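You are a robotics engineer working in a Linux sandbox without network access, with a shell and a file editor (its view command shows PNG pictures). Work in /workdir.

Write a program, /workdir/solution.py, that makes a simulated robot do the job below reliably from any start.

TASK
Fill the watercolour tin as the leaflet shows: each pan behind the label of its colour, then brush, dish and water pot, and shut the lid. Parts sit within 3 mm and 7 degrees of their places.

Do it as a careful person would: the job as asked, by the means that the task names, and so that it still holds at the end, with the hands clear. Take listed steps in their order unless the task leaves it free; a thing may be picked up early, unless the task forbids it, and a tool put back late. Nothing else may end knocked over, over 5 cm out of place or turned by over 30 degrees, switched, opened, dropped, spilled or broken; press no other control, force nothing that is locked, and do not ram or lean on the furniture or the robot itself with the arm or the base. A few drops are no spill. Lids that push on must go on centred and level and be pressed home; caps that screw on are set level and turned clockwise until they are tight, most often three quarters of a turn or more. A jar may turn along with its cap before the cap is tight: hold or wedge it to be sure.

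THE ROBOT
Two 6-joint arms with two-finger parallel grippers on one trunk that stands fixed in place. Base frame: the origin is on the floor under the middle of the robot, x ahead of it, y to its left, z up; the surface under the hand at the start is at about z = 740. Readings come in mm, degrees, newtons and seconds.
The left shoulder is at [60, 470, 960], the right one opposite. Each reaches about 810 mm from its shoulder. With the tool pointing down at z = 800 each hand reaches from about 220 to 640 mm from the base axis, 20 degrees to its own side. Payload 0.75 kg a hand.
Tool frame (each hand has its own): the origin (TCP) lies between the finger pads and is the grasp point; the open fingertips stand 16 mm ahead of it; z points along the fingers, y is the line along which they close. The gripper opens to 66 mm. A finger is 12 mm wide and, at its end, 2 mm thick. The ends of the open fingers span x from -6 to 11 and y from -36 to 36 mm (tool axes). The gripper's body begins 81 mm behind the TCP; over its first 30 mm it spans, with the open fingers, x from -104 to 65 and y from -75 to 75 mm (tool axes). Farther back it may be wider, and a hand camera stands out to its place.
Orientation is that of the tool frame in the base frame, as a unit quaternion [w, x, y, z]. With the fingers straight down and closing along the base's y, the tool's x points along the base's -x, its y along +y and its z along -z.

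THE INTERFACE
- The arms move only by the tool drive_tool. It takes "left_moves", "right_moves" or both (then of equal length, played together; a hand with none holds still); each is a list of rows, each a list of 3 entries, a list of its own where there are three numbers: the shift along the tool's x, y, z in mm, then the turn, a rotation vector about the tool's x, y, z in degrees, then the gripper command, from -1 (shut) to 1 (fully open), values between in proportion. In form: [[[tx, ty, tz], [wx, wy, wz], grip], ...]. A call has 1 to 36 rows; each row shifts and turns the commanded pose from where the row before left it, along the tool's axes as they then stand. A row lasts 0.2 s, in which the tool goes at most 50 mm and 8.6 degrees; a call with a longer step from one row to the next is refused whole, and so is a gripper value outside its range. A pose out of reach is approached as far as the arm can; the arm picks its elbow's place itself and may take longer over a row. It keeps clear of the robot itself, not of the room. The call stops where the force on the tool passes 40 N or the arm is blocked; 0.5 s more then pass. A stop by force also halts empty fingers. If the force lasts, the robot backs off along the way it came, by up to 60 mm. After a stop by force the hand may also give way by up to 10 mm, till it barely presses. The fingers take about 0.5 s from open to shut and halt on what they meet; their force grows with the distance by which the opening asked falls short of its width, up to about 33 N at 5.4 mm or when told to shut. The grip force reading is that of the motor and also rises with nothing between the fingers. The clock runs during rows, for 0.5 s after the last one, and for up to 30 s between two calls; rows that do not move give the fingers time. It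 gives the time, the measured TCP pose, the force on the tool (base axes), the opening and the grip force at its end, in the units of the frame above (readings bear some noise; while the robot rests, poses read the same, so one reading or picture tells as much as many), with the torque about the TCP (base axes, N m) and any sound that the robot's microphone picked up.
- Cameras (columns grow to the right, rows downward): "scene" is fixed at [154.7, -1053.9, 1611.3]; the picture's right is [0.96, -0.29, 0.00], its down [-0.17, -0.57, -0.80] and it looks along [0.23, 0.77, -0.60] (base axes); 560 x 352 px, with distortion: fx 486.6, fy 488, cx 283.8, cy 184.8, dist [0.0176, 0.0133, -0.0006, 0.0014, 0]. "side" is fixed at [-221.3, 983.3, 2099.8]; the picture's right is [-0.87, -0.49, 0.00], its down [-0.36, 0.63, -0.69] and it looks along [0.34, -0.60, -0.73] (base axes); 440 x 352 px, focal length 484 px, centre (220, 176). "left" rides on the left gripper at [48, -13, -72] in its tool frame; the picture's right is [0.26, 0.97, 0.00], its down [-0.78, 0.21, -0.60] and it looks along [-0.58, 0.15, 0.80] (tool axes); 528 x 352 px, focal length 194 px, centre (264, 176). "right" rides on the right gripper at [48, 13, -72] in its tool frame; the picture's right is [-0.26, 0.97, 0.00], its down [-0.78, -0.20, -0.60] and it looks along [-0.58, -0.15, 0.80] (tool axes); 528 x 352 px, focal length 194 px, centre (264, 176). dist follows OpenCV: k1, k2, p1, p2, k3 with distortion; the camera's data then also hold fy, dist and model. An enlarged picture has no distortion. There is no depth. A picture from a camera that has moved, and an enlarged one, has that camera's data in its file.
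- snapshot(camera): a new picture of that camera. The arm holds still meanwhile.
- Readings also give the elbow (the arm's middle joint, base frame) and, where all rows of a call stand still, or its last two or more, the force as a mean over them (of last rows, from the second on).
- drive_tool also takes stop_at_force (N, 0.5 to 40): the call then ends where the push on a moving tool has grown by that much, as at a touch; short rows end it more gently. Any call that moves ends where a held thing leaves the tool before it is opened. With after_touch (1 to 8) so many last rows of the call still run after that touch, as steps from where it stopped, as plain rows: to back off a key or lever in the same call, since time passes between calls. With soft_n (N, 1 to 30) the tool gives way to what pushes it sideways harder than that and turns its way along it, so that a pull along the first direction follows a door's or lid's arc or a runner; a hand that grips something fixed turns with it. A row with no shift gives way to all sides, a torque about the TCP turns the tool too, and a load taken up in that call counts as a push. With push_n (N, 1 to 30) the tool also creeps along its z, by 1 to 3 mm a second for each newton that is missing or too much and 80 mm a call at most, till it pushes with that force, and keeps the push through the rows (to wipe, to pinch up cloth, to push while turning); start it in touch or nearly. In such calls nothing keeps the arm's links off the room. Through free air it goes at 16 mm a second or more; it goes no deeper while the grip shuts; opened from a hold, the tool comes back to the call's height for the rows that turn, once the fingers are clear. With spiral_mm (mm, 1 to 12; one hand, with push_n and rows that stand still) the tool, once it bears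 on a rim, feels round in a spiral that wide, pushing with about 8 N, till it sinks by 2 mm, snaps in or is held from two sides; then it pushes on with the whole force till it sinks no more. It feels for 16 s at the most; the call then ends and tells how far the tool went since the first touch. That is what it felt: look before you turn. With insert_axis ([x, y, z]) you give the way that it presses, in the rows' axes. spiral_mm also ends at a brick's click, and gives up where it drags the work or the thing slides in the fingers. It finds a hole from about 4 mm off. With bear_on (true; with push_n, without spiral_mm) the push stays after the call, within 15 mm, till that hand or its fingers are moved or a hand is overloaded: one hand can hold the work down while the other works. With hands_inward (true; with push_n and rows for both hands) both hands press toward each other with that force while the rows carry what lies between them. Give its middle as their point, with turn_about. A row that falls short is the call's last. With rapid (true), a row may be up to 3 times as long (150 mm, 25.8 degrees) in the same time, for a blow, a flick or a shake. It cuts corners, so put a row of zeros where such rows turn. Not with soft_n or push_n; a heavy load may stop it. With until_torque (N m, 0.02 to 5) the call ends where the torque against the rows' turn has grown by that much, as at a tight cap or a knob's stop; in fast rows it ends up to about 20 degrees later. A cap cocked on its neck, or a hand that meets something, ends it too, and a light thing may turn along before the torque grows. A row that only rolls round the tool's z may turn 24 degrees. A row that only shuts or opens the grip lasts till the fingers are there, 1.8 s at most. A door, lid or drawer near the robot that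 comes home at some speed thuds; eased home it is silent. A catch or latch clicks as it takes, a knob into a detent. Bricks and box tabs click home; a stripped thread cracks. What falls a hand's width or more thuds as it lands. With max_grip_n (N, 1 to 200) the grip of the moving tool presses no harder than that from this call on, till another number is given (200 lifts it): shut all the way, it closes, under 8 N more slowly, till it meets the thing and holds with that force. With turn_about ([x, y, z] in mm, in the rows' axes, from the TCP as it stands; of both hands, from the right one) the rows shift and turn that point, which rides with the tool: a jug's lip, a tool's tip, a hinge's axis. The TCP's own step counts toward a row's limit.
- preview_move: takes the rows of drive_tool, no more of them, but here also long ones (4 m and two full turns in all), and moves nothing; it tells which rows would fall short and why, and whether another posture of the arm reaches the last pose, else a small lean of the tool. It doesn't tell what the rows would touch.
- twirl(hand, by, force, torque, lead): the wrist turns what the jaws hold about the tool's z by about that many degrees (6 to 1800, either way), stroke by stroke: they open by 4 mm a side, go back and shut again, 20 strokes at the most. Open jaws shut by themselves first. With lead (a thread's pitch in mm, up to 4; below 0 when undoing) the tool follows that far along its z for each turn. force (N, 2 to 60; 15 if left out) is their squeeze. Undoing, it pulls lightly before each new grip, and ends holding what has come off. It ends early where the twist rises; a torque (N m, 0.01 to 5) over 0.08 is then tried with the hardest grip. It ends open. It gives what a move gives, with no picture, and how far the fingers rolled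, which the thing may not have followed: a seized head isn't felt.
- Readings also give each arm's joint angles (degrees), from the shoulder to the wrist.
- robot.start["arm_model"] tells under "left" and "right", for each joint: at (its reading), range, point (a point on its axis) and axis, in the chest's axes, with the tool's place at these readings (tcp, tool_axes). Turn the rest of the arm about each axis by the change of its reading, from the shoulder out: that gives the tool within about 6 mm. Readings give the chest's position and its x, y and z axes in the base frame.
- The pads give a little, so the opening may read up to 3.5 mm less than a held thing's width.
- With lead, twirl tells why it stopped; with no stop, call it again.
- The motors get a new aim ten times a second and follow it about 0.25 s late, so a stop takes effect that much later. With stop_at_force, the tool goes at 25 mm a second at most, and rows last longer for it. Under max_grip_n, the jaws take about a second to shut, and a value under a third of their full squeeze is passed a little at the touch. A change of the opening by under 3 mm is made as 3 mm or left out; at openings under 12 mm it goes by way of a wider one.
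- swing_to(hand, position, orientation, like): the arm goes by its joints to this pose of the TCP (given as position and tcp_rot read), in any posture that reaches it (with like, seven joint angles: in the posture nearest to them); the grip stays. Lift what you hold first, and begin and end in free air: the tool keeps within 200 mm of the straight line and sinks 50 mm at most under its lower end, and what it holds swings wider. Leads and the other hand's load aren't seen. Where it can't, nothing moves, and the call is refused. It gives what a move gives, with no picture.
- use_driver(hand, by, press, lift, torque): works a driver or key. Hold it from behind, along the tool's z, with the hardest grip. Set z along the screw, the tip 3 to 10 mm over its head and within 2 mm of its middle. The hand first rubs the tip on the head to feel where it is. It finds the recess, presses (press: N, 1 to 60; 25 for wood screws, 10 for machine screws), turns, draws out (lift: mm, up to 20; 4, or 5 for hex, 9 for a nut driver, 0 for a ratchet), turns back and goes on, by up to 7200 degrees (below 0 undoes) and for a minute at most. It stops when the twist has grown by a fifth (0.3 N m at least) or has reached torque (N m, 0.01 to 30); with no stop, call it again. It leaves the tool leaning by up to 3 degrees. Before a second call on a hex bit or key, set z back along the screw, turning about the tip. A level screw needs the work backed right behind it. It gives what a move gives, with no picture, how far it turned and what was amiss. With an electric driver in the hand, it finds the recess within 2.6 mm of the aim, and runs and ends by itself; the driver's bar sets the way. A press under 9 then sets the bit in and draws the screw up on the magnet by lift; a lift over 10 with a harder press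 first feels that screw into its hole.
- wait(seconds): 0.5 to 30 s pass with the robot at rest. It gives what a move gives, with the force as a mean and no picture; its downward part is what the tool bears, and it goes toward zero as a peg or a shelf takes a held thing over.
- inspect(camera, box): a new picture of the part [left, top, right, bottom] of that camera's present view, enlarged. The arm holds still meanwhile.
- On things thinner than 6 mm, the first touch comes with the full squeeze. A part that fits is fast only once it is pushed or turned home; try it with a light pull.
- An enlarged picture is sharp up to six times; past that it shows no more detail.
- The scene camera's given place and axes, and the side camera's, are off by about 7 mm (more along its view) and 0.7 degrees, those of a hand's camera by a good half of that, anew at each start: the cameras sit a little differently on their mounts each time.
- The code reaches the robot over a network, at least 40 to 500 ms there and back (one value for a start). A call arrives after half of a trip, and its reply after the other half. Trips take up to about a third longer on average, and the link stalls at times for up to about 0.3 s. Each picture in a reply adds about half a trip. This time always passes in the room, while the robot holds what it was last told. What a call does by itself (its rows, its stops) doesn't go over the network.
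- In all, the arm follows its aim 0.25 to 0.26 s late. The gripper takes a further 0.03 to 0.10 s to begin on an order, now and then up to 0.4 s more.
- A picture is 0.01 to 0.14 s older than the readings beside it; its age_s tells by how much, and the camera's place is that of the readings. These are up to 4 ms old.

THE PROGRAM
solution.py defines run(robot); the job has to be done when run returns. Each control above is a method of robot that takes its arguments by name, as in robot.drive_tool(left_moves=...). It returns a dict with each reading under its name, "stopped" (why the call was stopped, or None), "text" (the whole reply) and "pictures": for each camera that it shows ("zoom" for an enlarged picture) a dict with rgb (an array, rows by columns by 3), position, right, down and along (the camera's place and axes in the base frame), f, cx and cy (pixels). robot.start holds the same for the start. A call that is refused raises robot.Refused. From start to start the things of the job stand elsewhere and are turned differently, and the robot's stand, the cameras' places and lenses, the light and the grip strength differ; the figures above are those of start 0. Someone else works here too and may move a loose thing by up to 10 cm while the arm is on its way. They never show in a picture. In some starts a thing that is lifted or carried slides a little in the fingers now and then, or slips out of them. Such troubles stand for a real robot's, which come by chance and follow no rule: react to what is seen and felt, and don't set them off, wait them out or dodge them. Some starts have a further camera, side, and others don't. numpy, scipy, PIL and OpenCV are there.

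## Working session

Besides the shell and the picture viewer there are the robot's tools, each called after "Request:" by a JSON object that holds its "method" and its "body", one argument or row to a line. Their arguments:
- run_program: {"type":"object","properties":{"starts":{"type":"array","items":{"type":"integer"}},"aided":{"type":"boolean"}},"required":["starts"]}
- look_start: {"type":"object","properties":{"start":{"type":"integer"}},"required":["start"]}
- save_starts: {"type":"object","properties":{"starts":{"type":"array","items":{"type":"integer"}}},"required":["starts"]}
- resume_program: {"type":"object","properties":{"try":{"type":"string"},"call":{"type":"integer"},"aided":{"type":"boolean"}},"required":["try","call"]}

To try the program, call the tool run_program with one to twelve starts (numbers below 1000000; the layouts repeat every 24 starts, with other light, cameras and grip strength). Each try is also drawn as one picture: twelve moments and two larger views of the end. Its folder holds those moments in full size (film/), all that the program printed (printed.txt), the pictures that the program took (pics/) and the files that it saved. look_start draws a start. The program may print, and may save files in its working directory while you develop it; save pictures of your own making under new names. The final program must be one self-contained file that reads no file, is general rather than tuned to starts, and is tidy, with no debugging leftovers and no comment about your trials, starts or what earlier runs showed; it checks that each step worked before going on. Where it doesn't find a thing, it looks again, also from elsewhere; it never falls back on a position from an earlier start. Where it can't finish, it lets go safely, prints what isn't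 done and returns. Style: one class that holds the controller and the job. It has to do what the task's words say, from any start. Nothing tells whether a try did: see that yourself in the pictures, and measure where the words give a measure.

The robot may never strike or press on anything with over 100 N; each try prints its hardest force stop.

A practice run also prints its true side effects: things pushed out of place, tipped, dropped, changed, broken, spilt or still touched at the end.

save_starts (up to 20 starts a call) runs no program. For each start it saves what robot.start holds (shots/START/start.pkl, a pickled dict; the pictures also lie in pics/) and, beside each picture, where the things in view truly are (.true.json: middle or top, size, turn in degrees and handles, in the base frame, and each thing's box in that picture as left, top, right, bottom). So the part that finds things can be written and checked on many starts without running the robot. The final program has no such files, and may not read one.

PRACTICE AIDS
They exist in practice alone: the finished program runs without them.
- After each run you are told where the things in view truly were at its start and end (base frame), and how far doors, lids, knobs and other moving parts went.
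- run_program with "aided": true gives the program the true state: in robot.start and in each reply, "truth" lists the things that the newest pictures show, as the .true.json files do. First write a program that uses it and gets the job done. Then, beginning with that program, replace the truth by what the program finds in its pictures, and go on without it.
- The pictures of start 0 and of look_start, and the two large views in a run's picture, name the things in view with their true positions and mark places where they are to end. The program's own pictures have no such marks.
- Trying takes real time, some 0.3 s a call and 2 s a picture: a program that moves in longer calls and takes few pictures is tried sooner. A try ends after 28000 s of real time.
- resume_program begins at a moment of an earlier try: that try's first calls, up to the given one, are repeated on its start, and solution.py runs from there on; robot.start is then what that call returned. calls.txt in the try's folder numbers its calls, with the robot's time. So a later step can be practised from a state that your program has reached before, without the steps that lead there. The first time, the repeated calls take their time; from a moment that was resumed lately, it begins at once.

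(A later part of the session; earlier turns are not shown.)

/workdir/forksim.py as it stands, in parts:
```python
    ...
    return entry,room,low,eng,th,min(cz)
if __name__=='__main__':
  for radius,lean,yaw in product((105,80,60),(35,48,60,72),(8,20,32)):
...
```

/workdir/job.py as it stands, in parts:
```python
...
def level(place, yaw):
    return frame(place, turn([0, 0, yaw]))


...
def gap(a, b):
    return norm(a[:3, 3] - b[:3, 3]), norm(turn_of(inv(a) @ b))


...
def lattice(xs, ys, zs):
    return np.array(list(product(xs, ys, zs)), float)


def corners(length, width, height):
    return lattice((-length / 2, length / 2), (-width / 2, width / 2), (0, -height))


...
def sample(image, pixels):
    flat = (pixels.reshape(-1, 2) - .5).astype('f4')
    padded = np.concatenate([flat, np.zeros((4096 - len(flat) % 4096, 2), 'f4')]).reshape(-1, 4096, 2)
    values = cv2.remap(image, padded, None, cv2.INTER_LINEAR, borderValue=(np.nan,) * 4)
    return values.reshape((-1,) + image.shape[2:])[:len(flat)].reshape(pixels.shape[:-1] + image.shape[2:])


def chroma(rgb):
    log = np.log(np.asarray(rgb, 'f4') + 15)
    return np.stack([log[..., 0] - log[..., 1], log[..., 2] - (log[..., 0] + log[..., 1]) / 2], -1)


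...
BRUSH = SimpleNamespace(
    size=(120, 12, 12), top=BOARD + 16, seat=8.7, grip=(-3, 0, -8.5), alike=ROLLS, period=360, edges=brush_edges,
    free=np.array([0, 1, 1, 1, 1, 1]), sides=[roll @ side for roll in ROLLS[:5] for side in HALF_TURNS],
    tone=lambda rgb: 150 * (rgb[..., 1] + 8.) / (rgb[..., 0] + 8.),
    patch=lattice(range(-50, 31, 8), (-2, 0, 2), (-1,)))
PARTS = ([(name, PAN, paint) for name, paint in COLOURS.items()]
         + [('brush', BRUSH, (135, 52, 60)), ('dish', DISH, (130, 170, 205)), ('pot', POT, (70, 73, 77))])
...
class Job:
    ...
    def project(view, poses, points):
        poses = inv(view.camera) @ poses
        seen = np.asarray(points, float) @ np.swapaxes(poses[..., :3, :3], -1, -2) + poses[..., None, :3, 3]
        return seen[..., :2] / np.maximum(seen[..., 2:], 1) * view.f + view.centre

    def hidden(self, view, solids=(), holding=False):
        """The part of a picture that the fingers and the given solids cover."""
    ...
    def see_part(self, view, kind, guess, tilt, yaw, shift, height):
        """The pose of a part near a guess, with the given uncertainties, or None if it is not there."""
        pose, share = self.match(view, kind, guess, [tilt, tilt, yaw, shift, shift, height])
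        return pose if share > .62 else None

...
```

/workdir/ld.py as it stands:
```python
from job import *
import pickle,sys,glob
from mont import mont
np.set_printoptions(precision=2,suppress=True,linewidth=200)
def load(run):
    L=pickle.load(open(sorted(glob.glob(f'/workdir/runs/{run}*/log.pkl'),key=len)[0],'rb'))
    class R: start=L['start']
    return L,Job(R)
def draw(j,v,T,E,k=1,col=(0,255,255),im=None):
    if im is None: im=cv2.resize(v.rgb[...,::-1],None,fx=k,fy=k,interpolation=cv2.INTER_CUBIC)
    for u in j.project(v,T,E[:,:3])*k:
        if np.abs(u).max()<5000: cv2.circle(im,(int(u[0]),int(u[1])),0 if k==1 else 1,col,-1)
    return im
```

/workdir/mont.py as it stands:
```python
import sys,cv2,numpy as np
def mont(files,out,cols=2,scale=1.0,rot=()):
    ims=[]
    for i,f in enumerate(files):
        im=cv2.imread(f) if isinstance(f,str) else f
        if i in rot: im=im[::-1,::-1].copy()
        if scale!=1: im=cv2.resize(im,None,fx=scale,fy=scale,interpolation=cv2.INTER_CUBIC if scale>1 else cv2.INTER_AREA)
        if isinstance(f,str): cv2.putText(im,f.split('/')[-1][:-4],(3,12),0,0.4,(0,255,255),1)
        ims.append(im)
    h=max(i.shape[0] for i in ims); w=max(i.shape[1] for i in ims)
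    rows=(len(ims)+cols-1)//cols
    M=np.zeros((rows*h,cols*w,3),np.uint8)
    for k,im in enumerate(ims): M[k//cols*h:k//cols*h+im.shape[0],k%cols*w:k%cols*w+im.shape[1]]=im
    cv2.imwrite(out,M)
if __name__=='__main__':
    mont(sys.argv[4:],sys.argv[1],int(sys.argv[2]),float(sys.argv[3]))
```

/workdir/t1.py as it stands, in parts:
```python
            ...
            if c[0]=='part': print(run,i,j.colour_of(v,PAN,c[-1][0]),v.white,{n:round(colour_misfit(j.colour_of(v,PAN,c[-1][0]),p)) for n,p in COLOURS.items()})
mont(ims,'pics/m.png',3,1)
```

Request:
{"method": "run_program", "body": {
  "starts": [24,25,26,31,34,35,36,37,38,39],
  "aided": true
}}

```text
start 24: the program ran to its end; ended at 204 s after 99 calls; force stops 0; side effects: none; picture: runs/032_start24/film.png
truly, at the start (base frame, mm): watercolour tin middle [475.0, 2.0, 747.0], turned -72.0 degrees; teal refill pan middle [318.0, 314.0, 756.0], turned -94.0 degrees; red refill pan middle [312.0, 230.0, 756.0], turned -94.0 degrees; white refill pan middle [380.0, 310.0, 756.0], turned -94.0 degrees; yellow refill pan middle [374.0, 226.0, 756.0], turned -94.0 degrees; brown refill pan middle [441.0, 306.0, 756.0], turned -94.0 degrees; pink refill pan middle [436.0, 222.0, 756.0], turned -94.0 degrees; blue refill pan middle [521.0, 307.0, 756.0], turned -160.0 degrees; orange refill pan middle [498.0, 218.0, 756.0], turned -94.0 degrees; green refill pan middle [334.0, -222.0, 756.0], turned -96.0 degrees; purple refill pan middle [320.0, -294.0, 756.0], turned -7.0 degrees; travel brush middle [515.0, -279.0, 760.0], turned -5.0 degrees; small blue dish middle [421.0, -232.0, 756.0], turned -96.0 degrees; little water pot middle [413.0, -299.0, 758.0], turned 73.0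 degrees; pan board middle [408.0, 266.0, 744.0], turned -94.0 degrees; brush board middle [422.0, -274.0, 749.0], turned -96.0 degrees
truly, at the end (base frame, mm): watercolour tin middle [475.0, 2.0, 747.0], turned -72.0 degrees; teal refill pan middle [318.0, 314.0, 756.0], turned -94.0 degrees; red refill pan middle [312.0, 230.0, 756.0], turned -94.0 degrees; white refill pan middle [380.0, 310.0, 756.0], turned -94.0 degrees; yellow refill pan middle [374.0, 226.0, 756.0], turned -94.0 degrees; brown refill pan middle [441.0, 306.0, 756.0], turned -94.0 degrees; pink refill pan middle [436.0, 222.0, 756.0], turned -94.0 degrees; blue refill pan middle [521.0, 307.0, 756.0], turned -160.0 degrees; orange refill pan middle [498.0, 218.0, 756.0], turned -94.0 degrees; green refill pan middle [334.0, -222.0, 756.0], turned -96.0 degrees; purple refill pan middle [320.0, -294.0, 756.0], turned -7.0 degrees; travel brush middle [515.0, -279.0, 760.0], turned -5.0 degrees; small blue dish middle [421.0, -232.0, 756.0], turned -96.0 degrees; little water pot middle [413.0, -299.0, 758.0], turned 73.0 degrees; brush board middle [422.0, -274.0, 749.0], turned -96.0 degrees; folded yellow t-shirt middle [431.0, 561.0, 792.0], turned -90.0 degrees
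truly, parts that move: watercolour tin lid turns from 0 (shut) to 135 (open) degrees: 135 at the start, 135 to 135 on the way, 135 at the end
real 236s cpu 34s

start 25: the program ran to its end; ended at 204 s after 99 calls; force stops 0; side effects: none; picture: runs/032_start25/film.png
truly, at the start (base frame, mm): watercolour tin middle [413.0, -17.0, 747.0], turned -86.0 degrees; teal refill pan middle [290.0, 318.0, 756.0], turned -88.0 degrees; red refill pan middle [282.0, 216.0, 756.0], turned -62.0 degrees; white refill pan middle [352.0, 320.0, 756.0], turned -88.0 degrees; yellow refill pan middle [355.0, 236.0, 756.0], turned -88.0 degrees; brown refill pan middle [414.0, 322.0, 756.0], turned -88.0 degrees; pink refill pan middle [417.0, 238.0, 756.0], turned -88.0 degrees; blue refill pan middle [476.0, 324.0, 756.0], turned -88.0 degrees; orange refill pan middle [479.0, 240.0, 756.0], turned -88.0 degrees; green refill pan middle [305.0, -217.0, 756.0], turned -92.0 degrees; purple refill pan middle [304.0, -314.0, 756.0], turned 69.0 degrees; travel brush middle [490.0, -260.0, 760.0], turned -1.0 degrees; small blue dish middle [393.0, -220.0, 756.0], turned -92.0 degrees; little water pot middle [397.0, -318.0, 758.0], turned 117.0 degrees; brush board middle [397.0, -262.0, 749.0], turned -92.0 degrees; watercolour tin lid middle [559.0, -6.0, 802.0], turned to 135.0 degrees (shut 0.0, open 135.0)
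truly, at the end (base frame, mm): watercolour tin middle [413.0, -17.0, 747.0], turned -86.0 degrees; teal refill pan middle [290.0, 318.0, 756.0], turned -88.0 degrees; red refill pan middle [282.0, 216.0, 756.0], turned -62.0 degrees; white refill pan middle [352.0, 320.0, 756.0], turned -88.0 degrees; yellow refill pan middle [355.0, 236.0, 756.0], turned -88.0 degrees; brown refill pan middle [414.0, 322.0, 756.0], turned -88.0 degrees; pink refill pan middle [417.0, 238.0, 756.0], turned -88.0 degrees; blue refill pan middle [476.0, 324.0, 756.0], turned -88.0 degrees; orange refill pan middle [479.0, 240.0, 756.0], turned -88.0 degrees; green refill pan middle [305.0, -217.0, 756.0], turned -92.0 degrees; purple refill pan middle [304.0, -314.0, 756.0], turned 69.0 degrees; travel brush middle [490.0, -260.0, 760.0], turned -1.0 degrees; small blue dish middle [393.0, -220.0, 756.0], turned -92.0 degrees; little water pot middle [397.0, -318.0, 758.0], turned 117.0 degrees; brush board middle [397.0, -262.0, 749.0], turned -92.0 degrees; folded yellow t-shirt middle [381.0, 561.0, 792.0], turned -90.0 degrees
truly, parts that move: watercolour tin lid turns from 0 (shut) to 135 (open) degrees: 135 at the start, 135 to 135 on the way, 135 at the end
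real 237s cpu 34s

start 26: the program ran to its end; ended at 199 s after 99 calls; force stops 0; side effects: none; picture: runs/032_start26/film.png
truly, at the start (base frame, mm): watercolour tin middle [435.0, 37.0, 747.0], turned -86.0 degrees; teal refill pan middle [351.0, 364.0, 756.0], turned -89.0 degrees; red refill pan middle [352.0, 280.0, 756.0], turned -89.0 degrees; white refill pan middle [413.0, 365.0, 756.0], turned -89.0 degrees; yellow refill pan middle [414.0, 281.0, 756.0], turned -89.0 degrees; brown refill pan middle [475.0, 366.0, 756.0], turned -89.0 degrees; pink refill pan middle [476.0, 282.0, 756.0], turned -89.0 degrees; blue refill pan middle [537.0, 367.0, 756.0], turned -89.0 degrees; orange refill pan middle [538.0, 283.0, 756.0], turned -89.0 degrees; green refill pan middle [308.0, -180.0, 756.0], turned 43.0 degrees; purple refill pan middle [328.0, -274.0, 756.0], turned -70.0 degrees; travel brush middle [497.0, -202.0, 760.0], turned 11.0 degrees; small blue dish middle [409.0, -167.0, 756.0], turned -86.0 degrees; little water pot middle [409.0, -265.0, 758.0], turned -80.0 degrees; pan board middle [444.0, 323.0, 744.0], turned -89.0 degrees; brush board middle [407.0, -223.0, 749.0], turned -80.0 degrees
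truly, at the end (base frame, mm): watercolour tin middle [435.0, 37.0, 747.0], turned -86.0 degrees; teal refill pan middle [351.0, 364.0, 756.0], turned -89.0 degrees; red refill pan middle [352.0, 280.0, 756.0], turned -89.0 degrees; white refill pan middle [413.0, 365.0, 756.0], turned -89.0 degrees; yellow refill pan middle [414.0, 281.0, 756.0], turned -89.0 degrees; brown refill pan middle [475.0, 366.0, 756.0], turned -89.0 degrees; pink refill pan middle [476.0, 282.0, 756.0], turned -89.0 degrees; blue refill pan middle [537.0, 367.0, 756.0], turned -89.0 degrees; orange refill pan middle [538.0, 283.0, 756.0], turned -89.0 degrees; green refill pan middle [308.0, -180.0, 756.0], turned 43.0 degrees; purple refill pan middle [328.0, -274.0, 756.0], turned -70.0 degrees; travel brush middle [497.0, -202.0, 760.0], turned 11.0 degrees; small blue dish middle [409.0, -167.0, 756.0], turned -86.0 degrees; little water pot middle [409.0, -265.0, 758.0], turned -80.0 degrees; brush board middle [407.0, -223.0, 749.0], turned -80.0 degrees; folded yellow t-shirt middle [431.0, 611.0, 792.0], turned -90.0 degrees
truly, parts that move: watercolour tin lid turns from 0 (shut) to 135 (open) degrees: 135 at the start, 135 to 135 on the way, 135 at the end
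real 231s cpu 34s

start 31: the program ran to its end; ended at 215 s after 95 calls; force stops 0; side effects: none; picture: runs/032_start31/film.png
truly, at the start (base frame, mm): watercolour tin middle [480.0, -5.0, 747.0], turned -95.0 degrees; teal refill pan middle [432.0, 316.0, 756.0], turned -97.0 degrees; red refill pan middle [422.0, 233.0, 756.0], turned -97.0 degrees; white refill pan middle [493.0, 309.0, 756.0], turned -97.0 degrees; yellow refill pan middle [484.0, 226.0, 756.0], turned -97.0 degrees; brown refill pan middle [555.0, 302.0, 756.0], turned -97.0 degrees; pink refill pan middle [545.0, 218.0, 756.0], turned -97.0 degrees; blue refill pan middle [621.0, 277.0, 756.0], turned -59.0 degrees; orange refill pan middle [607.0, 211.0, 756.0], turned -97.0 degrees; green refill pan middle [457.0, -209.0, 756.0], turned 41.0 degrees; purple refill pan middle [451.0, -322.0, 756.0], turned 175.0 degrees; travel brush middle [627.0, -272.0, 760.0], turned -3.0 degrees; small blue dish middle [532.0, -228.0, 756.0], turned -94.0 degrees; little water pot middle [526.0, -312.0, 758.0], turned -94.0 degrees; brush board middle [534.0, -271.0, 749.0], turned -94.0 degrees; watercolour tin lid middle [626.0, -17.0, 802.0], turned to 135.0 degrees (shut 0.0, open 135.0)
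truly, at the end (base frame, mm): watercolour tin middle [480.0, -5.0, 747.0], turned -95.0 degrees; teal refill pan middle [432.0, 316.0, 756.0], turned -97.0 degrees; red refill pan middle [422.0, 233.0, 756.0], turned -97.0 degrees; white refill pan middle [493.0, 309.0, 756.0], turned -97.0 degrees; yellow refill pan middle [484.0, 226.0, 756.0], turned -97.0 degrees; brown refill pan middle [555.0, 302.0, 756.0], turned -97.0 degrees; pink refill pan middle [545.0, 218.0, 756.0], turned -97.0 degrees; blue refill pan middle [621.0, 277.0, 756.0], turned -59.0 degrees; orange refill pan middle [607.0, 211.0, 756.0], turned -97.0 degrees; green refill pan middle [457.0, -209.0, 756.0], turned 41.0 degrees; purple refill pan middle [451.0, -322.0, 756.0], turned 175.0 degrees; travel brush middle [627.0, -272.0, 760.0], turned -3.0 degrees; small blue dish middle [532.0, -228.0, 756.0], turned -94.0 degrees; little water pot middle [526.0, -312.0, 758.0], turned -94.0 degrees; brush board middle [534.0, -271.0, 749.0], turned -94.0 degrees; folded yellow t-shirt middle [481.0, 561.0, 792.0], turned -90.0 degrees
truly, parts that move: watercolour tin lid turns from 0 (shut) to 135 (open) degrees: 135 at the start, 135 to 135 on the way, 135 at the end
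real 246s cpu 35s

start 34: the program ran to its end; ended at 187 s after 99 calls; force stops 0; side effects: none; picture: runs/032_start34/film.png
truly, at the start (base frame, mm): watercolour tin middle [507.0, -8.0, 747.0], turned -86.0 degrees; teal refill pan middle [383.0, 297.0, 756.0], turned -89.0 degrees; red refill pan middle [384.0, 213.0, 756.0], turned -89.0 degrees; white refill pan middle [445.0, 298.0, 756.0], turned -89.0 degrees; yellow refill pan middle [436.0, 214.0, 756.0], turned -58.0 degrees; brown refill pan middle [507.0, 299.0, 756.0], turned -89.0 degrees; pink refill pan middle [508.0, 215.0, 756.0], turned -89.0 degrees; blue refill pan middle [569.0, 300.0, 756.0], turned -89.0 degrees; orange refill pan middle [570.0, 216.0, 756.0], turned -89.0 degrees; green refill pan middle [375.0, -213.0, 756.0], turned -93.0 degrees; purple refill pan middle [370.0, -297.0, 756.0], turned -93.0 degrees; travel brush middle [559.0, -261.0, 760.0], turned -2.0 degrees; small blue dish middle [456.0, -201.0, 756.0], turned -135.0 degrees; little water pot middle [458.0, -303.0, 758.0], turned -93.0 degrees; brush board middle [466.0, -261.0, 749.0], turned -93.0 degrees; pan board middle [476.0, 257.0, 744.0], turned -89.0 degrees
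truly, at the end (base frame, mm): watercolour tin middle [507.0, -8.0, 747.0], turned -86.0 degrees; teal refill pan middle [383.0, 297.0, 756.0], turned -89.0 degrees; red refill pan middle [384.0, 213.0, 756.0], turned -89.0 degrees; white refill pan middle [445.0, 298.0, 756.0], turned -89.0 degrees; yellow refill pan middle [436.0, 214.0, 756.0], turned -58.0 degrees; brown refill pan middle [507.0, 299.0, 756.0], turned -89.0 degrees; pink refill pan middle [508.0, 215.0, 756.0], turned -89.0 degrees; blue refill pan middle [569.0, 300.0, 756.0], turned -89.0 degrees; orange refill pan middle [570.0, 216.0, 756.0], turned -89.0 degrees; green refill pan middle [375.0, -213.0, 756.0], turned -93.0 degrees; purple refill pan middle [370.0, -297.0, 756.0], turned -93.0 degrees; travel brush middle [559.0, -261.0, 760.0], turned -2.0 degrees; small blue dish middle [456.0, -201.0, 756.0], turned -135.0 degrees; little water pot middle [458.0, -303.0, 758.0], turned -93.0 degrees; brush board middle [466.0, -261.0, 749.0], turned -93.0 degrees; folded yellow t-shirt middle [481.0, 561.0, 792.0], turned -90.0 degrees
truly, parts that move: watercolour tin lid turns from 0 (shut) to 135 (open) degrees: 135 at the start, 135 to 135 on the way, 135 at the end
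real 239s cpu 34s

start 35: the program ran to its end; ended at 199 s after 99 calls; force stops 0; side effects: none; picture: runs/032_start35/film.png
truly, at the start (base frame, mm): watercolour tin middle [412.0, -51.0, 747.0], turned -83.0 degrees; teal refill pan middle [355.0, 267.0, 756.0], turned 52.0 degrees; red refill pan middle [363.0, 198.0, 756.0], turned -95.0 degrees; white refill pan middle [433.0, 276.0, 756.0], turned -95.0 degrees; yellow refill pan middle [425.0, 192.0, 756.0], turned -95.0 degrees; brown refill pan middle [494.0, 270.0, 756.0], turned -95.0 degrees; pink refill pan middle [476.0, 174.0, 756.0], turned 84.0 degrees; blue refill pan middle [556.0, 264.0, 756.0], turned -95.0 degrees; orange refill pan middle [566.0, 168.0, 756.0], turned -63.0 degrees; green refill pan middle [334.0, -280.0, 756.0], turned -85.0 degrees; purple refill pan middle [342.0, -363.0, 756.0], turned -85.0 degrees; travel brush middle [523.0, -299.0, 760.0], turned 6.0 degrees; small blue dish middle [422.0, -272.0, 756.0], turned -85.0 degrees; little water pot middle [442.0, -366.0, 758.0], turned -108.0 degrees; pan board middle [459.0, 231.0, 744.0], turned -95.0 degrees; brush board middle [431.0, -313.0, 749.0], turned -85.0 degrees
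truly, at the end (base frame, mm): watercolour tin middle [412.0, -51.0, 747.0], turned -83.0 degrees; teal refill pan middle [355.0, 267.0, 756.0], turned 52.0 degrees; red refill pan middle [363.0, 198.0, 756.0], turned -95.0 degrees; white refill pan middle [433.0, 276.0, 756.0], turned -95.0 degrees; yellow refill pan middle [425.0, 192.0, 756.0], turned -95.0 degrees; brown refill pan middle [494.0, 270.0, 756.0], turned -95.0 degrees; pink refill pan middle [476.0, 174.0, 756.0], turned 84.0 degrees; blue refill pan middle [556.0, 264.0, 756.0], turned -95.0 degrees; orange refill pan middle [566.0, 168.0, 756.0], turned -63.0 degrees; green refill pan middle [334.0, -280.0, 756.0], turned -85.0 degrees; purple refill pan middle [342.0, -363.0, 756.0], turned -85.0 degrees; travel brush middle [523.0, -299.0, 760.0], turned 6.0 degrees; small blue dish middle [422.0, -272.0, 756.0], turned -85.0 degrees; little water pot middle [442.0, -366.0, 758.0], turned -108.0 degrees; brush board middle [431.0, -313.0, 749.0], turned -85.0 degrees; folded yellow t-shirt middle [431.0, 511.0, 792.0], turned -90.0 degrees
truly, parts that move: watercolour tin lid turns from 0 (shut) to 135 (open) degrees: 135 at the start, 135 to 135 on the way, 135 at the end
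real 234s cpu 34s

start 36: the program ran to its end; ended at 196 s after 99 calls; force stops 0; side effects: none; picture: runs/032_start36/film.png
truly, at the start (base frame, mm): watercolour tin middle [460.0, 55.0, 747.0], turned -114.0 degrees; teal refill pan middle [395.0, 365.0, 756.0], turned -93.0 degrees; red refill pan middle [395.0, 288.0, 756.0], turned 33.0 degrees; white refill pan middle [457.0, 361.0, 756.0], turned -93.0 degrees; yellow refill pan middle [452.0, 277.0, 756.0], turned -93.0 degrees; brown refill pan middle [519.0, 358.0, 756.0], turned -93.0 degrees; pink refill pan middle [514.0, 274.0, 756.0], turned -93.0 degrees; blue refill pan middle [574.0, 336.0, 756.0], turned 122.0 degrees; orange refill pan middle [576.0, 270.0, 756.0], turned -93.0 degrees; green refill pan middle [454.0, -146.0, 756.0], turned -46.0 degrees; purple refill pan middle [424.0, -248.0, 756.0], turned -101.0 degrees; travel brush middle [616.0, -238.0, 760.0], turned -10.0 degrees; small blue dish middle [527.0, -183.0, 756.0], turned -101.0 degrees; little water pot middle [522.0, -250.0, 758.0], turned 64.0 degrees; pan board middle [486.0, 317.0, 744.0], turned -93.0 degrees; brush board middle [524.0, -225.0, 749.0], turned -101.0 degrees
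truly, at the end (base frame, mm): watercolour tin middle [460.0, 55.0, 747.0], turned -114.0 degrees; teal refill pan middle [395.0, 365.0, 756.0], turned -93.0 degrees; red refill pan middle [395.0, 288.0, 756.0], turned 33.0 degrees; white refill pan middle [457.0, 361.0, 756.0], turned -93.0 degrees; yellow refill pan middle [452.0, 277.0, 756.0], turned -93.0 degrees; brown refill pan middle [519.0, 358.0, 756.0], turned -93.0 degrees; pink refill pan middle [514.0, 274.0, 756.0], turned -93.0 degrees; blue refill pan middle [574.0, 336.0, 756.0], turned 122.0 degrees; orange refill pan middle [576.0, 270.0, 756.0], turned -93.0 degrees; green refill pan middle [454.0, -146.0, 756.0], turned -46.0 degrees; purple refill pan middle [424.0, -248.0, 756.0], turned -101.0 degrees; travel brush middle [616.0, -238.0, 760.0], turned -10.0 degrees; small blue dish middle [527.0, -183.0, 756.0], turned -101.0 degrees; little water pot middle [522.0, -250.0, 758.0], turned 64.0 degrees; brush board middle [524.0, -225.0, 749.0], turned -101.0 degrees; watercolour tin lid middle [594.0, -4.0, 802.0], turned to 135.0 degrees (shut 0.0, open 135.0)
truly, parts that move: watercolour tin lid turns from 0 (shut) to 135 (open) degrees: 135 at the start, 135 to 135 on the way, 135 at the end
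real 224s cpu 31s

start 37: the program ran to its end; ended at 195 s after 99 calls; force stops 0; side effects: none; picture: runs/032_start37/film.png
truly, at the start (base frame, mm): watercolour tin middle [465.0, -99.0, 747.0], turned -113.0 degrees; teal refill pan middle [338.0, 205.0, 756.0], turned -91.0 degrees; red refill pan middle [336.0, 121.0, 756.0], turned -91.0 degrees; white refill pan middle [401.0, 220.0, 756.0], turned -153.0 degrees; yellow refill pan middle [388.0, 124.0, 756.0], turned -12.0 degrees; brown refill pan middle [462.0, 202.0, 756.0], turned -91.0 degrees; pink refill pan middle [460.0, 118.0, 756.0], turned -91.0 degrees; blue refill pan middle [524.0, 200.0, 756.0], turned -91.0 degrees; orange refill pan middle [522.0, 116.0, 756.0], turned -91.0 degrees; green refill pan middle [337.0, -319.0, 756.0], turned -94.0 degrees; purple refill pan middle [312.0, -408.0, 756.0], turned 161.0 degrees; travel brush middle [520.0, -368.0, 760.0], turned -3.0 degrees; small blue dish middle [408.0, -342.0, 756.0], turned 79.0 degrees; little water pot middle [419.0, -409.0, 758.0], turned -94.0 degrees; brush board middle [427.0, -367.0, 749.0], turned -94.0 degrees; watercolour tin lid middle [599.0, -156.0, 802.0], turned to 135.0 degrees (shut 0.0, open 135.0)
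truly, at the end (base frame, mm): watercolour tin middle [465.0, -99.0, 747.0], turned -113.0 degrees; teal refill pan middle [338.0, 205.0, 756.0], turned -91.0 degrees; red refill pan middle [336.0, 121.0, 756.0], turned -91.0 degrees; white refill pan middle [401.0, 220.0, 756.0], turned -153.0 degrees; yellow refill pan middle [388.0, 124.0, 756.0], turned -12.0 degrees; brown refill pan middle [445.0, 176.0, 756.0], turned -91.0 degrees; pink refill pan middle [460.0, 118.0, 756.0], turned -91.0 degrees; blue refill pan middle [524.0, 200.0, 756.0], turned -91.0 degrees; orange refill pan middle [522.0, 116.0, 756.0], turned -91.0 degrees; green refill pan middle [337.0, -319.0, 756.0], turned -94.0 degrees; purple refill pan middle [312.0, -408.0, 756.0], turned 161.0 degrees; travel brush middle [520.0, -368.0, 760.0], turned -3.0 degrees; small blue dish middle [408.0, -342.0, 756.0], turned 79.0 degrees; little water pot middle [419.0, -409.0, 758.0], turned -94.0 degrees; brush board middle [427.0, -367.0, 749.0], turned -94.0 degrees; folded yellow t-shirt middle [431.0, 461.0, 792.0], turned -90.0 degrees
truly, parts that move: watercolour tin lid turns from 0 (shut) to 135 (open) degrees: 135 at the start, 135 to 135 on the way, 135 at the end
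real 216s cpu 29s

start 38: the program ran to its end; ended at 196 s after 99 calls; force stops 0; side effects: none; picture: runs/032_start38/film.png
truly, at the start (base frame, mm): watercolour tin middle [480.0, -5.0, 747.0], turned -79.0 degrees; teal refill pan middle [360.0, 302.0, 756.0], turned -88.0 degrees; red refill pan middle [362.0, 218.0, 756.0], turned -88.0 degrees; white refill pan middle [422.0, 304.0, 756.0], turned -88.0 degrees; yellow refill pan middle [424.0, 220.0, 756.0], turned -88.0 degrees; brown refill pan middle [484.0, 306.0, 756.0], turned -88.0 degrees; pink refill pan middle [486.0, 222.0, 756.0], turned -88.0 degrees; blue refill pan middle [554.0, 321.0, 756.0], turned -34.0 degrees; orange refill pan middle [548.0, 224.0, 756.0], turned -88.0 degrees; green refill pan middle [367.0, -211.0, 756.0], turned -110.0 degrees; purple refill pan middle [355.0, -307.0, 756.0], turned -87.0 degrees; travel brush middle [539.0, -251.0, 760.0], turned 4.0 degrees; small blue dish middle [439.0, -219.0, 756.0], turned -87.0 degrees; little water pot middle [443.0, -303.0, 758.0], turned -87.0 degrees; brush board middle [446.0, -260.0, 749.0], turned -87.0 degrees; pan board middle [454.0, 263.0, 744.0], turned -88.0 degrees
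truly, at the end (base frame, mm): watercolour tin middle [480.0, -5.0, 747.0], turned -79.0 degrees; teal refill pan middle [360.0, 302.0, 756.0], turned -88.0 degrees; red refill pan middle [362.0, 218.0, 756.0], turned -88.0 degrees; white refill pan middle [422.0, 304.0, 756.0], turned -88.0 degrees; yellow refill pan middle [424.0, 220.0, 756.0], turned -88.0 degrees; brown refill pan middle [484.0, 306.0, 756.0], turned -88.0 degrees; pink refill pan middle [486.0, 222.0, 756.0], turned -88.0 degrees; blue refill pan middle [554.0, 321.0, 756.0], turned -34.0 degrees; orange refill pan middle [548.0, 224.0, 756.0], turned -88.0 degrees; green refill pan middle [367.0, -211.0, 756.0], turned -110.0 degrees; purple refill pan middle [355.0, -307.0, 756.0], turned -87.0 degrees; travel brush middle [539.0, -251.0, 760.0], turned 4.0 degrees; small blue dish middle [439.0, -219.0, 756.0], turned -87.0 degrees; little water pot middle [443.0, -303.0, 758.0], turned -87.0 degrees; brush board middle [446.0, -260.0, 749.0], turned -87.0 degrees; folded yellow t-shirt middle [431.0, 561.0, 792.0], turned -90.0 degrees
truly, parts that move: watercolour tin lid turns from 0 (shut) to 135 (open) degrees: 135 at the start, 135 to 135 on the way, 135 at the end
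real 237s cpu 34s

start 39: the program ran to its end; ended at 218 s after 99 calls; force stops 0; side effects: none; picture: runs/032_start39/film.png
truly, at the start (base frame, mm): watercolour tin middle [403.0, 54.0, 747.0], turned -110.0 degrees; teal refill pan middle [310.0, 360.0, 756.0], turned 21.0 degrees; red refill pan middle [324.0, 276.0, 756.0], turned -93.0 degrees; white refill pan middle [390.0, 357.0, 756.0], turned -93.0 degrees; yellow refill pan middle [386.0, 274.0, 756.0], turned -93.0 degrees; brown refill pan middle [452.0, 355.0, 756.0], turned -93.0 degrees; pink refill pan middle [448.0, 271.0, 756.0], turned -93.0 degrees; blue refill pan middle [510.0, 338.0, 756.0], turned 171.0 degrees; orange refill pan middle [510.0, 268.0, 756.0], turned -93.0 degrees; green refill pan middle [313.0, -185.0, 756.0], turned -89.0 degrees; purple refill pan middle [324.0, -281.0, 756.0], turned 179.0 degrees; travel brush middle [499.0, -220.0, 760.0], turned 2.0 degrees; small blue dish middle [398.0, -204.0, 756.0], turned 145.0 degrees; little water pot middle [415.0, -280.0, 758.0], turned -91.0 degrees; pan board middle [419.0, 314.0, 744.0], turned -93.0 degrees; watercolour tin lid middle [540.0, 5.0, 802.0], turned to 135.0 degrees (shut 0.0, open 135.0)
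truly, at the end (base frame, mm): watercolour tin middle [403.0, 54.0, 747.0], turned -110.0 degrees; teal refill pan middle [310.0, 360.0, 756.0], turned 21.0 degrees; red refill pan middle [324.0, 276.0, 756.0], turned -93.0 degrees; white refill pan middle [390.0, 357.0, 756.0], turned -93.0 degrees; yellow refill pan middle [386.0, 274.0, 756.0], turned -93.0 degrees; brown refill pan middle [452.0, 355.0, 756.0], turned -93.0 degrees; pink refill pan middle [448.0, 271.0, 756.0], turned -93.0 degrees; blue refill pan middle [510.0, 338.0, 756.0], turned 171.0 degrees; orange refill pan middle [510.0, 268.0, 756.0], turned -93.0 degrees; green refill pan middle [313.0, -185.0, 756.0], turned -89.0 degrees; purple refill pan middle [324.0, -281.0, 756.0], turned 179.0 degrees; travel brush middle [499.0, -220.0, 760.0], turned 2.0 degrees; small blue dish middle [398.0, -204.0, 756.0], turned 145.0 degrees; little water pot middle [415.0, -280.0, 758.0], turned -91.0 degrees; brush board middle [406.0, -226.0, 749.0], turned -89.0 degrees; folded yellow t-shirt middle [381.0, 611.0, 792.0], turned -90.0 degrees
truly, parts that move: watercolour tin lid turns from 0 (shut) to 135 (open) degrees: 135 at the start, 135 to 135 on the way, 135 at the end
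real 240s cpu 34s
```

```bash
cd /workdir && cat > mkdata.py <<'EOF'
from ld import *
import os
# colour samples: (run, view index, name, 'scan'|'near', raw patch samples, arm), whites per arm
S=[]; W={}; tiles=[]
for r in sorted(glob.glob('runs/032_*'))+sorted(glob.glob('runs/031_*'))+sorted(glob.glob('runs/026_*')):
    run=r.split('/')[1]; L,j=load(run); V=L['views']; kinds={p.name:p.kind for p in j.parts}; row={}
    for i,v in enumerate(V[:200]):
        if v.tag.startswith('cal'):
            for c in v.calls:
                if c[0]=='tin' and c[-1] is not None:
                    g=j.project(v,c[-1],lattice(range(-120,121,20),(20,30),(0,))); im=v.rgb.astype('f4'); im[j.hidden(v)]=np.nan
                    W.setdefault((run,v.arm),[]).append(np.nanmedian(sample(im,g),0))
        poses=[]
        if getattr(v,'pose',None) is not None: poses=[(v.part,v.pose,'near')]
        elif v.tag.endswith('confirm') and v.calls and v.calls[-1][-1][1]>.62: poses=[(v.tag.split()[0],v.calls[-1][-1][0],'near')]
        elif v.tag.endswith('look_from_above') and v.tag.startswith('scan') and not v.calls:
            for n,k in kinds.items():
                if n not in v.truth: continue
                t=v.truth[n]; g=level([*t['centre'][:2],k.top],t['yaw']-(90 if k is BRUSH else 0))
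                u=j.project(v,g,corners(*k.size))
                if (sample(j.hidden(v).astype('f4'),u)!=0).sum()>2: continue
                p=j.see_part(v,k,g,.3,2,7,2)
                if p is not None and gap(p,g)[0]<22: poses.append((n,p,'scan'))
                else: print('no fit',run,i,n)
        for n,p,how in poses:
            im=v.rgb.astype('f4'); im[j.hidden(v)]=np.nan
            s=sample(im,j.project(v,p,kinds[n].patch)); s=s[np.isfinite(s).all(1)]
            if len(s)>8: S.append((run,i,n,how,s,v.arm,p))
pickle.dump((S,W),open('dev/colours.pkl','wb')); print(len(S))
for k,w in W.items(): print(k,*[x.round().astype(int) for x in w])
EOF
python3 mkdata.py
```

```text
no fit 032_start24 16 white
no fit 032_start24 17 white
no fit 032_start26 16 white
no fit 032_start26 17 white
no fit 032_start31 16 white
no fit 032_start31 16 yellow
no fit 032_start31 16 orange
no fit 032_start31 16 red
no fit 032_start31 16 pink
no fit 032_start31 17 blue
no fit 032_start31 17 white
no fit 032_start31 17 yellow
no fit 032_start31 17 orange
no fit 032_start31 17 pink
no fit 032_start34 16 white
no fit 032_start34 16 yellow
no fit 032_start34 16 orange
no fit 032_start34 17 white
no fit 032_start34 17 yellow
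no fit 032_start36 14 green
no fit 032_start36 16 white
no fit 032_start37 16 white
no fit 032_start38 16 white
no fit 032_start38 16 yellow
no fit 032_start38 16 orange
no fit 032_start38 17 white
no fit 032_start38 17 yellow
no fit 032_start38 17 orange
no fit 032_start39 16 white
no fit 032_start39 17 white
no fit 031_start4 16 white
no fit 031_start4 16 orange
no fit 031_start4 17 white
no fit 031_start5 17 white
no fit 031_start6 16 white
no fit 031_start6 17 white
no fit 031_start8 16 white
no fit 031_start8 16 orange
no fit 031_start8 17 white
no fit 026_start3 14 white
no fit 026_start3 14 yellow
no fit 026_start3 15 white
no fit 026_start9 15 white
888
('032_start24', 'right') [244 227 228] [203 187 188] [181 166 167] [220 203 204]
('032_start24', 'left') [219 207 209] [191 179 182] [198 184 187] [209 196 199]
('032_start25', 'right') [177 168 168] [161 152 153] [169 160 160] [177 168 168]
('032_start25', 'left') [210 197 197] [193 180 181] [214 200 201] [212 197 199]
('032_start26', 'right') [233 208 188] [217 191 172] [196 173 157] [187 164 147]
('032_start26', 'left') [245 235 223] [243 233 221] [239 229 215] [227 215 204]
('032_start31', 'right') [220 211 209] [178 170 170] [185 177 175] [182 172 173]
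('032_start31', 'left') [194 182 177] [171 161 157] [203 190 185] [191 178 172]
('032_start34', 'right') [254 242 227] [226 206 193] [214 196 183] [225 206 194]
('032_start34', 'left') [222 211 203] [254 243 234] [249 235 225] [219 206 197]
('032_start35', 'right') [172 155 154] [161 146 144] [166 151 148] [183 167 163]
('032_start35', 'left') [190 178 178] [189 178 179] [212 200 199] [170 159 158]
('032_start36', 'right') [181 172 175] [166 158 159] [173 164 165] [153 146 146]
('032_start36', 'left') [202 181 174] [190 171 165] [199 178 171] [174 156 150]
('032_start37', 'right') [203 183 179] [192 174 170] [206 186 182] [207 187 184]
('032_start37', 'left') [217 205 207] [204 193 195] [204 194 195] [187 175 175]
('032_start38', 'right') [216 196 183] [178 161 150] [190 172 160] [206 185 174]
('032_start38', 'left') [196 173 163] [194 172 162] [205 181 171] [185 164 155]
('032_start39', 'right') [255 242 231] [221 201 191] [230 210 199] [206 188 178]
('032_start39', 'left') [238 219 206] [235 218 205] [230 213 199] [225 207 194]
('031_start4', 'right') [217 200 205] [209 193 198] [213 197 203] [229 213 217]
('031_start4', 'left') [214 194 195] [213 194 194] [209 189 190] [209 188 188]
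('031_start5', 'right') [253 240 230] [209 196 188] [200 187 179] [239 224 213]
('031_start5', 'left') [237 221 207] [214 196 182] [210 192 178] [221 201 188]
('031_start6', 'right') [206 183 172] [196 175 164] [211 187 176] [196 174 163]
('031_start6', 'left') [181 159 150] [183 159 149] [180 158 148] [157 136 127]
('031_start8', 'right') [248 239 235] [211 196 192] [218 202 198] [255 253 250]
('031_start8', 'left') [255 253 244] [201 180 172] [212 190 181] [217 194 183]
('026_start3', 'right') [192 188 190] [174 170 173] [192 187 190] [179 175 179]
('026_start3', 'left') [201 191 191] [196 187 188] [198 188 188] [192 184 182]
('026_start9', 'right') [203 191 193] [187 176 178] [205 193 197] [192 180 182]
('026_start9', 'left') [225 201 200] [231 205 203] [222 199 197] [205 184 181]
```

```bash
cd /workdir && cat > colev.py <<'EOF'
from ld import *
S,W=pickle.load(open('dev/colours.pkl','rb'))
names=[n for n,_,_ in PARTS]
D=[]
for run,i,n,how,s,arm,p in S:
    w=np.median(W[run,arm],0); s=s*200/w
    c=np.median(s[np.argsort(s.min(1))[:len(s)//2]],0); D.append((run,i,n,how,c))
if __name__=='__main__':
  im=np.zeros((13*2*22,60*20+80,3),'u1')
  for k,n in enumerate(names):
    for h,how in enumerate(('scan','near')):
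        C=np.array([d[4] for d in D if d[2]==n and d[3]==how]); C=C[np.argsort(C.sum(1))]
        low=C[np.argsort(C.min(1)/C.max(1))[:len(C)*2//3]]
        print(n,how,len(C),'median',np.median(low,0).round(),'dark',C[0].round(),'bright',C[-1].round(),'chroma sd',chroma(low).std(0).round(2))
        for m,c in enumerate(C[:60]): im[(2*k+h)*22:(2*k+h)*22+20,80+m*20:98+m*20]=c[::-1].clip(0,255)
        cv2.putText(im,n+' '+how[0],(0,(2*k+h)*22+14),0,.4,(255,255,255))
  cv2.imwrite('pics/m.png',im)
EOF
python3 colev.py
```

```text
blue scan 30 median [ 44.  71. 158.] dark [ 32.  53. 124.] bright [151. 168. 214.] chroma sd [0.02 0.02]
blue near 35 median [ 29.  58. 142.] dark [ 24.  49. 125.] bright [ 57.  86. 186.] chroma sd [0.03 0.03]
teal scan 25 median [ 44. 134. 134.] dark [ 26. 111. 110.] bright [166. 218. 229.] chroma sd [0.26 0.12]
teal near 41 median [ 16. 121. 117.] dark [12. 96. 95.] bright [ 16. 162. 159.] chroma sd [0.12 0.06]
green scan 27 median [ 93. 160.  95.] dark [ 73. 131.  74.] bright [204. 251. 218.] chroma sd [0.13 0.11]
green near 64 median [42. 96. 37.] dark [35. 81. 31.] bright [ 66. 158.  57.] chroma sd [0.06 0.02]
brown scan 32 median [94. 65. 49.] dark [71. 46. 33.] bright [199. 200. 213.] chroma sd [0.06 0.1 ]
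brown near 44 median [77. 46. 26.] dark [62. 34. 17.] bright [107.  77.  62.] chroma sd [0.02 0.05]
white scan 8 median [224. 229. 229.] dark [186. 189. 191.] bright [248. 262. 260.] chroma sd [0.01 0.  ]
white near 45 median [176. 178. 178.] dark [138. 142. 142.] bright [227. 232. 232.] chroma sd [0.   0.01]
yellow scan 25 median [191. 168.  50.] dark [162. 140.  27.] bright [222. 214. 161.] chroma sd [0.01 0.17]
yellow near 30 median [166. 142.   8.] dark [140. 121.   9.] bright [200. 175.  54.] chroma sd [0.01 0.22]
orange scan 33 median [189.  90.  32.] dark [161.  75.  27.] bright [198. 138. 119.] chroma sd [0.02 0.06]
orange near 34 median [172.  76.  13.] dark [146.  62.   6.] bright [237. 142.  95.] chroma sd [0.02 0.15]
red scan 23 median [170.  64.  68.] dark [161.  45.  50.] bright [197. 133. 138.] chroma sd [0.13 0.06]
red near 30 median [138.  27.  31.] dark [115.  22.  26.] bright [183.  71.  76.] chroma sd [0.05 0.02]
pink scan 38 median [191. 100. 142.] dark [158.  81. 115.] bright [250. 165. 209.] chroma sd [0.02 0.01]
pink near 92 median [165.  82. 117.] dark [137.  69.  99.] bright [220. 112. 163.] chroma sd [0.01 0.01]
purple scan 27 median [115.  72. 163.] dark [ 85.  50. 124.] bright [169. 151. 209.] chroma sd [0.08 0.05]
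purple near 28 median [ 83.  44. 122.] dark [56. 31. 80.] bright [117.  64. 172.] chroma sd [0.03 0.03]
brush scan 29 median [108.  45.  52.] dark [93. 40. 42.] bright [134.  60.  62.] chroma sd [0.02 0.02]
brush near 34 median [90. 40. 46.] dark [69. 30. 34.] bright [115.  47.  55.] chroma sd [0.05 0.02]
dish scan 34 median [ 81. 111. 131.] dark [ 64.  90. 109.] bright [133. 167. 188.] chroma sd [0.01 0.01]
dish near 26 median [ 69.  96. 115.] dark [42. 59. 73.] bright [100. 137. 161.] chroma sd [0.02 0.01]
pot scan 32 median [75. 81. 89.] dark [52. 55. 59.] bright [110. 114. 118.] chroma sd [0.01 0.01]
pot near 22 median [60. 64. 68.] dark [30. 30. 33.] bright [85. 88. 91.] chroma sd [0.01 0.01]
```

View /workdir/pics/m.png

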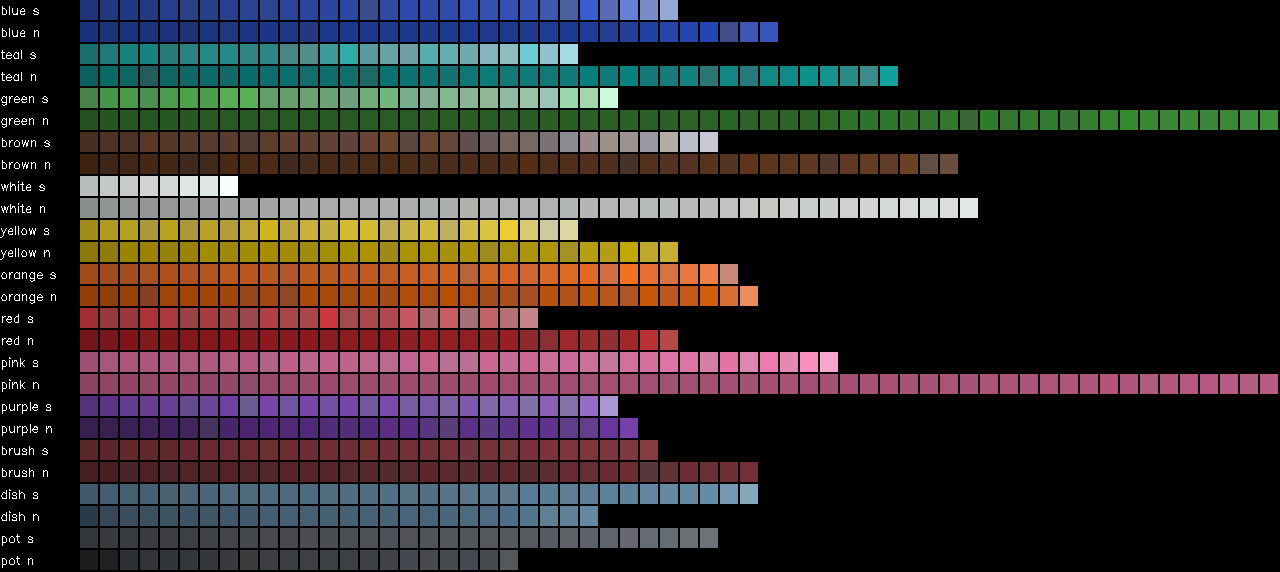

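```bash
cd /workdir && cat > colev2.py <<'EOF'
from colev import *
P=dict(blue=(31,62,152),teal=(16,130,126),green=(52,130,46),brown=(82,49,28),white=(190,192,192),yellow=(178,152,10),orange=(184,81,14),red=(148,29,33),pink=(177,88,126),purple=(89,47,131),brush=(100,42,48),dish=(76,105,125),pot=(62,66,70))
def mis(seen,paint,gl=(.9,1,1.12),a=14,b=8,lo=.2,hi=3):
    light,glare=np.meshgrid(np.geomspace(lo,hi,40),np.linspace(0,1,50)**2.5)
    shown=255*(light[...,None]*(np.array(paint)/255)**2.2+glare[...,None]*gl)**(1/2.2)
    return (norm(shown-seen,axis=2)+a*glare+b*np.abs(np.log(light))).min()
for kw in (dict(),dict(gl=(1,1,1)),dict(gl=(.95,1,1.07)),dict(gl=(.95,1,1.07),a=25)):
    print(kw)
    M=np.array([[mis(d[4],P[n],**kw) for n in names] for d in D]); own=np.array([names.index(d[2]) for d in D]); near=np.array([d[3]=='near' for d in D])
    o=M[np.arange(len(D)),own]; M2=M[:,:10].copy(); pan=own<10; M2[np.flatnonzero(pan),own[pan]]=999; marg=M2.min(1)-o
    for h in (False,True):
        print(' near' if h else ' scan',' '.join(f'{n[:3]} {np.median(o[(own==k)&(near==h)]):.0f}/{o[(own==k)&(near==h)].max():.0f}'+(f'/{marg[(own==k)&(near==h)].min():.0f}' if k<10 else '') for k,n in enumerate(names)))
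    print('  wrong',[(d[2],d[3][0],names[M2[i].argmin()],round(marg[i])) for i,d in enumerate(D) if pan[i] and marg[i]<0])
EOF
python3 colev2.py
```

```text
{}
 scan blu 4/10/19 tea 5/13/24 gre 7/18/2 bro 4/14/-4 whi 3/13/9 yel 5/11/26 ora 5/14/14 red 5/9/8 pin 5/12/19 pur 5/12/19 bru 4/9 dis 3/10 pot 3/5
 near blu 3/8/24 tea 5/9/39 gre 7/10/40 bro 4/10/8 whi 4/8/3 yel 5/11/49 ora 5/16/15 red 3/8/20 pin 4/8/14 pur 4/11/22 bru 4/7 dis 4/13 pot 3/15
  wrong [('brown', 's', 'white', -1), ('brown', 's', 'white', -1), ('brown', 's', 'white', -4), ('brown', 's', 'white', -3)]
{'gl': (1, 1, 1)}
 scan blu 5/13/23 tea 5/20/20 gre 10/28/-17 bro 4/27/-16 whi 4/14/6 yel 6/15/22 ora 5/12/12 red 6/10/5 pin 6/16/22 pur 6/12/10 bru 4/9 dis 3/10 pot 3/10
 near blu 4/6/28 tea 4/9/39 gre 7/9/35 bro 4/10/8 whi 4/8/7 yel 5/11/49 ora 5/14/16 red 4/8/23 pin 4/9/17 pur 4/10/20 bru 4/8 dis 4/13 pot 3/15
  wrong [('brown', 's', 'white', -10), ('brown', 's', 'white', -16), ('brown', 's', 'white', -9), ('green', 's', 'teal', -17), ('brown', 's', 'white', -15)]
{'gl': (0.95, 1, 1.07)}
 scan blu 4/12/21 tea 5/16/22 gre 7/22/-7 bro 4/20/-9 whi 3/14/8 yel 6/13/24 ora 5/13/13 red 5/9/8 pin 6/14/20 pur 5/11/16 bru 4/9 dis 3/10 pot 2/7
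 near blu 4/7/26 tea 4/9/39 gre 7/10/38 bro 4/10/8 whi 4/8/5 yel 5/11/49 ora 5/15/16 red 3/8/22 pin 4/8/15 pur 4/10/21 bru 4/7 dis 4/13 pot 3/15
  wrong [('brown', 's', 'white', -5), ('brown', 's', 'white', -9), ('brown', 's', 'white', -4), ('green', 's', 'teal', -7), ('brown', 's', 'white', -8)]
{'gl': (0.95, 1, 1.07), 'a': 25}
 scan blu 5/13/21 tea 6/21/23 gre 9/27/-7 bro 5/26/-14 whi 4/14/16 yel 6/17/20 ora 5/14/13 red 6/10/7 pin 6/17/22 pur 6/13/16 bru 4/9 dis 3/11 pot 3/8
 near blu 4/7/26 tea 5/9/39 gre 7/10/38 bro 4/10/8 whi 4/8/9 yel 5/11/49 ora 5/16/15 red 3/8/22 pin 4/8/16 pur 4/11/21 bru 4/7 dis 4/13 pot 3/15
  wrong [('brown', 's', 'white', -8), ('brown', 's', 'white', -2), ('brown', 's', 'white', -14), ('brown', 's', 'white', -6), ('green', 's', 'teal', -7), ('brown', 's', 'white', -14)]
```

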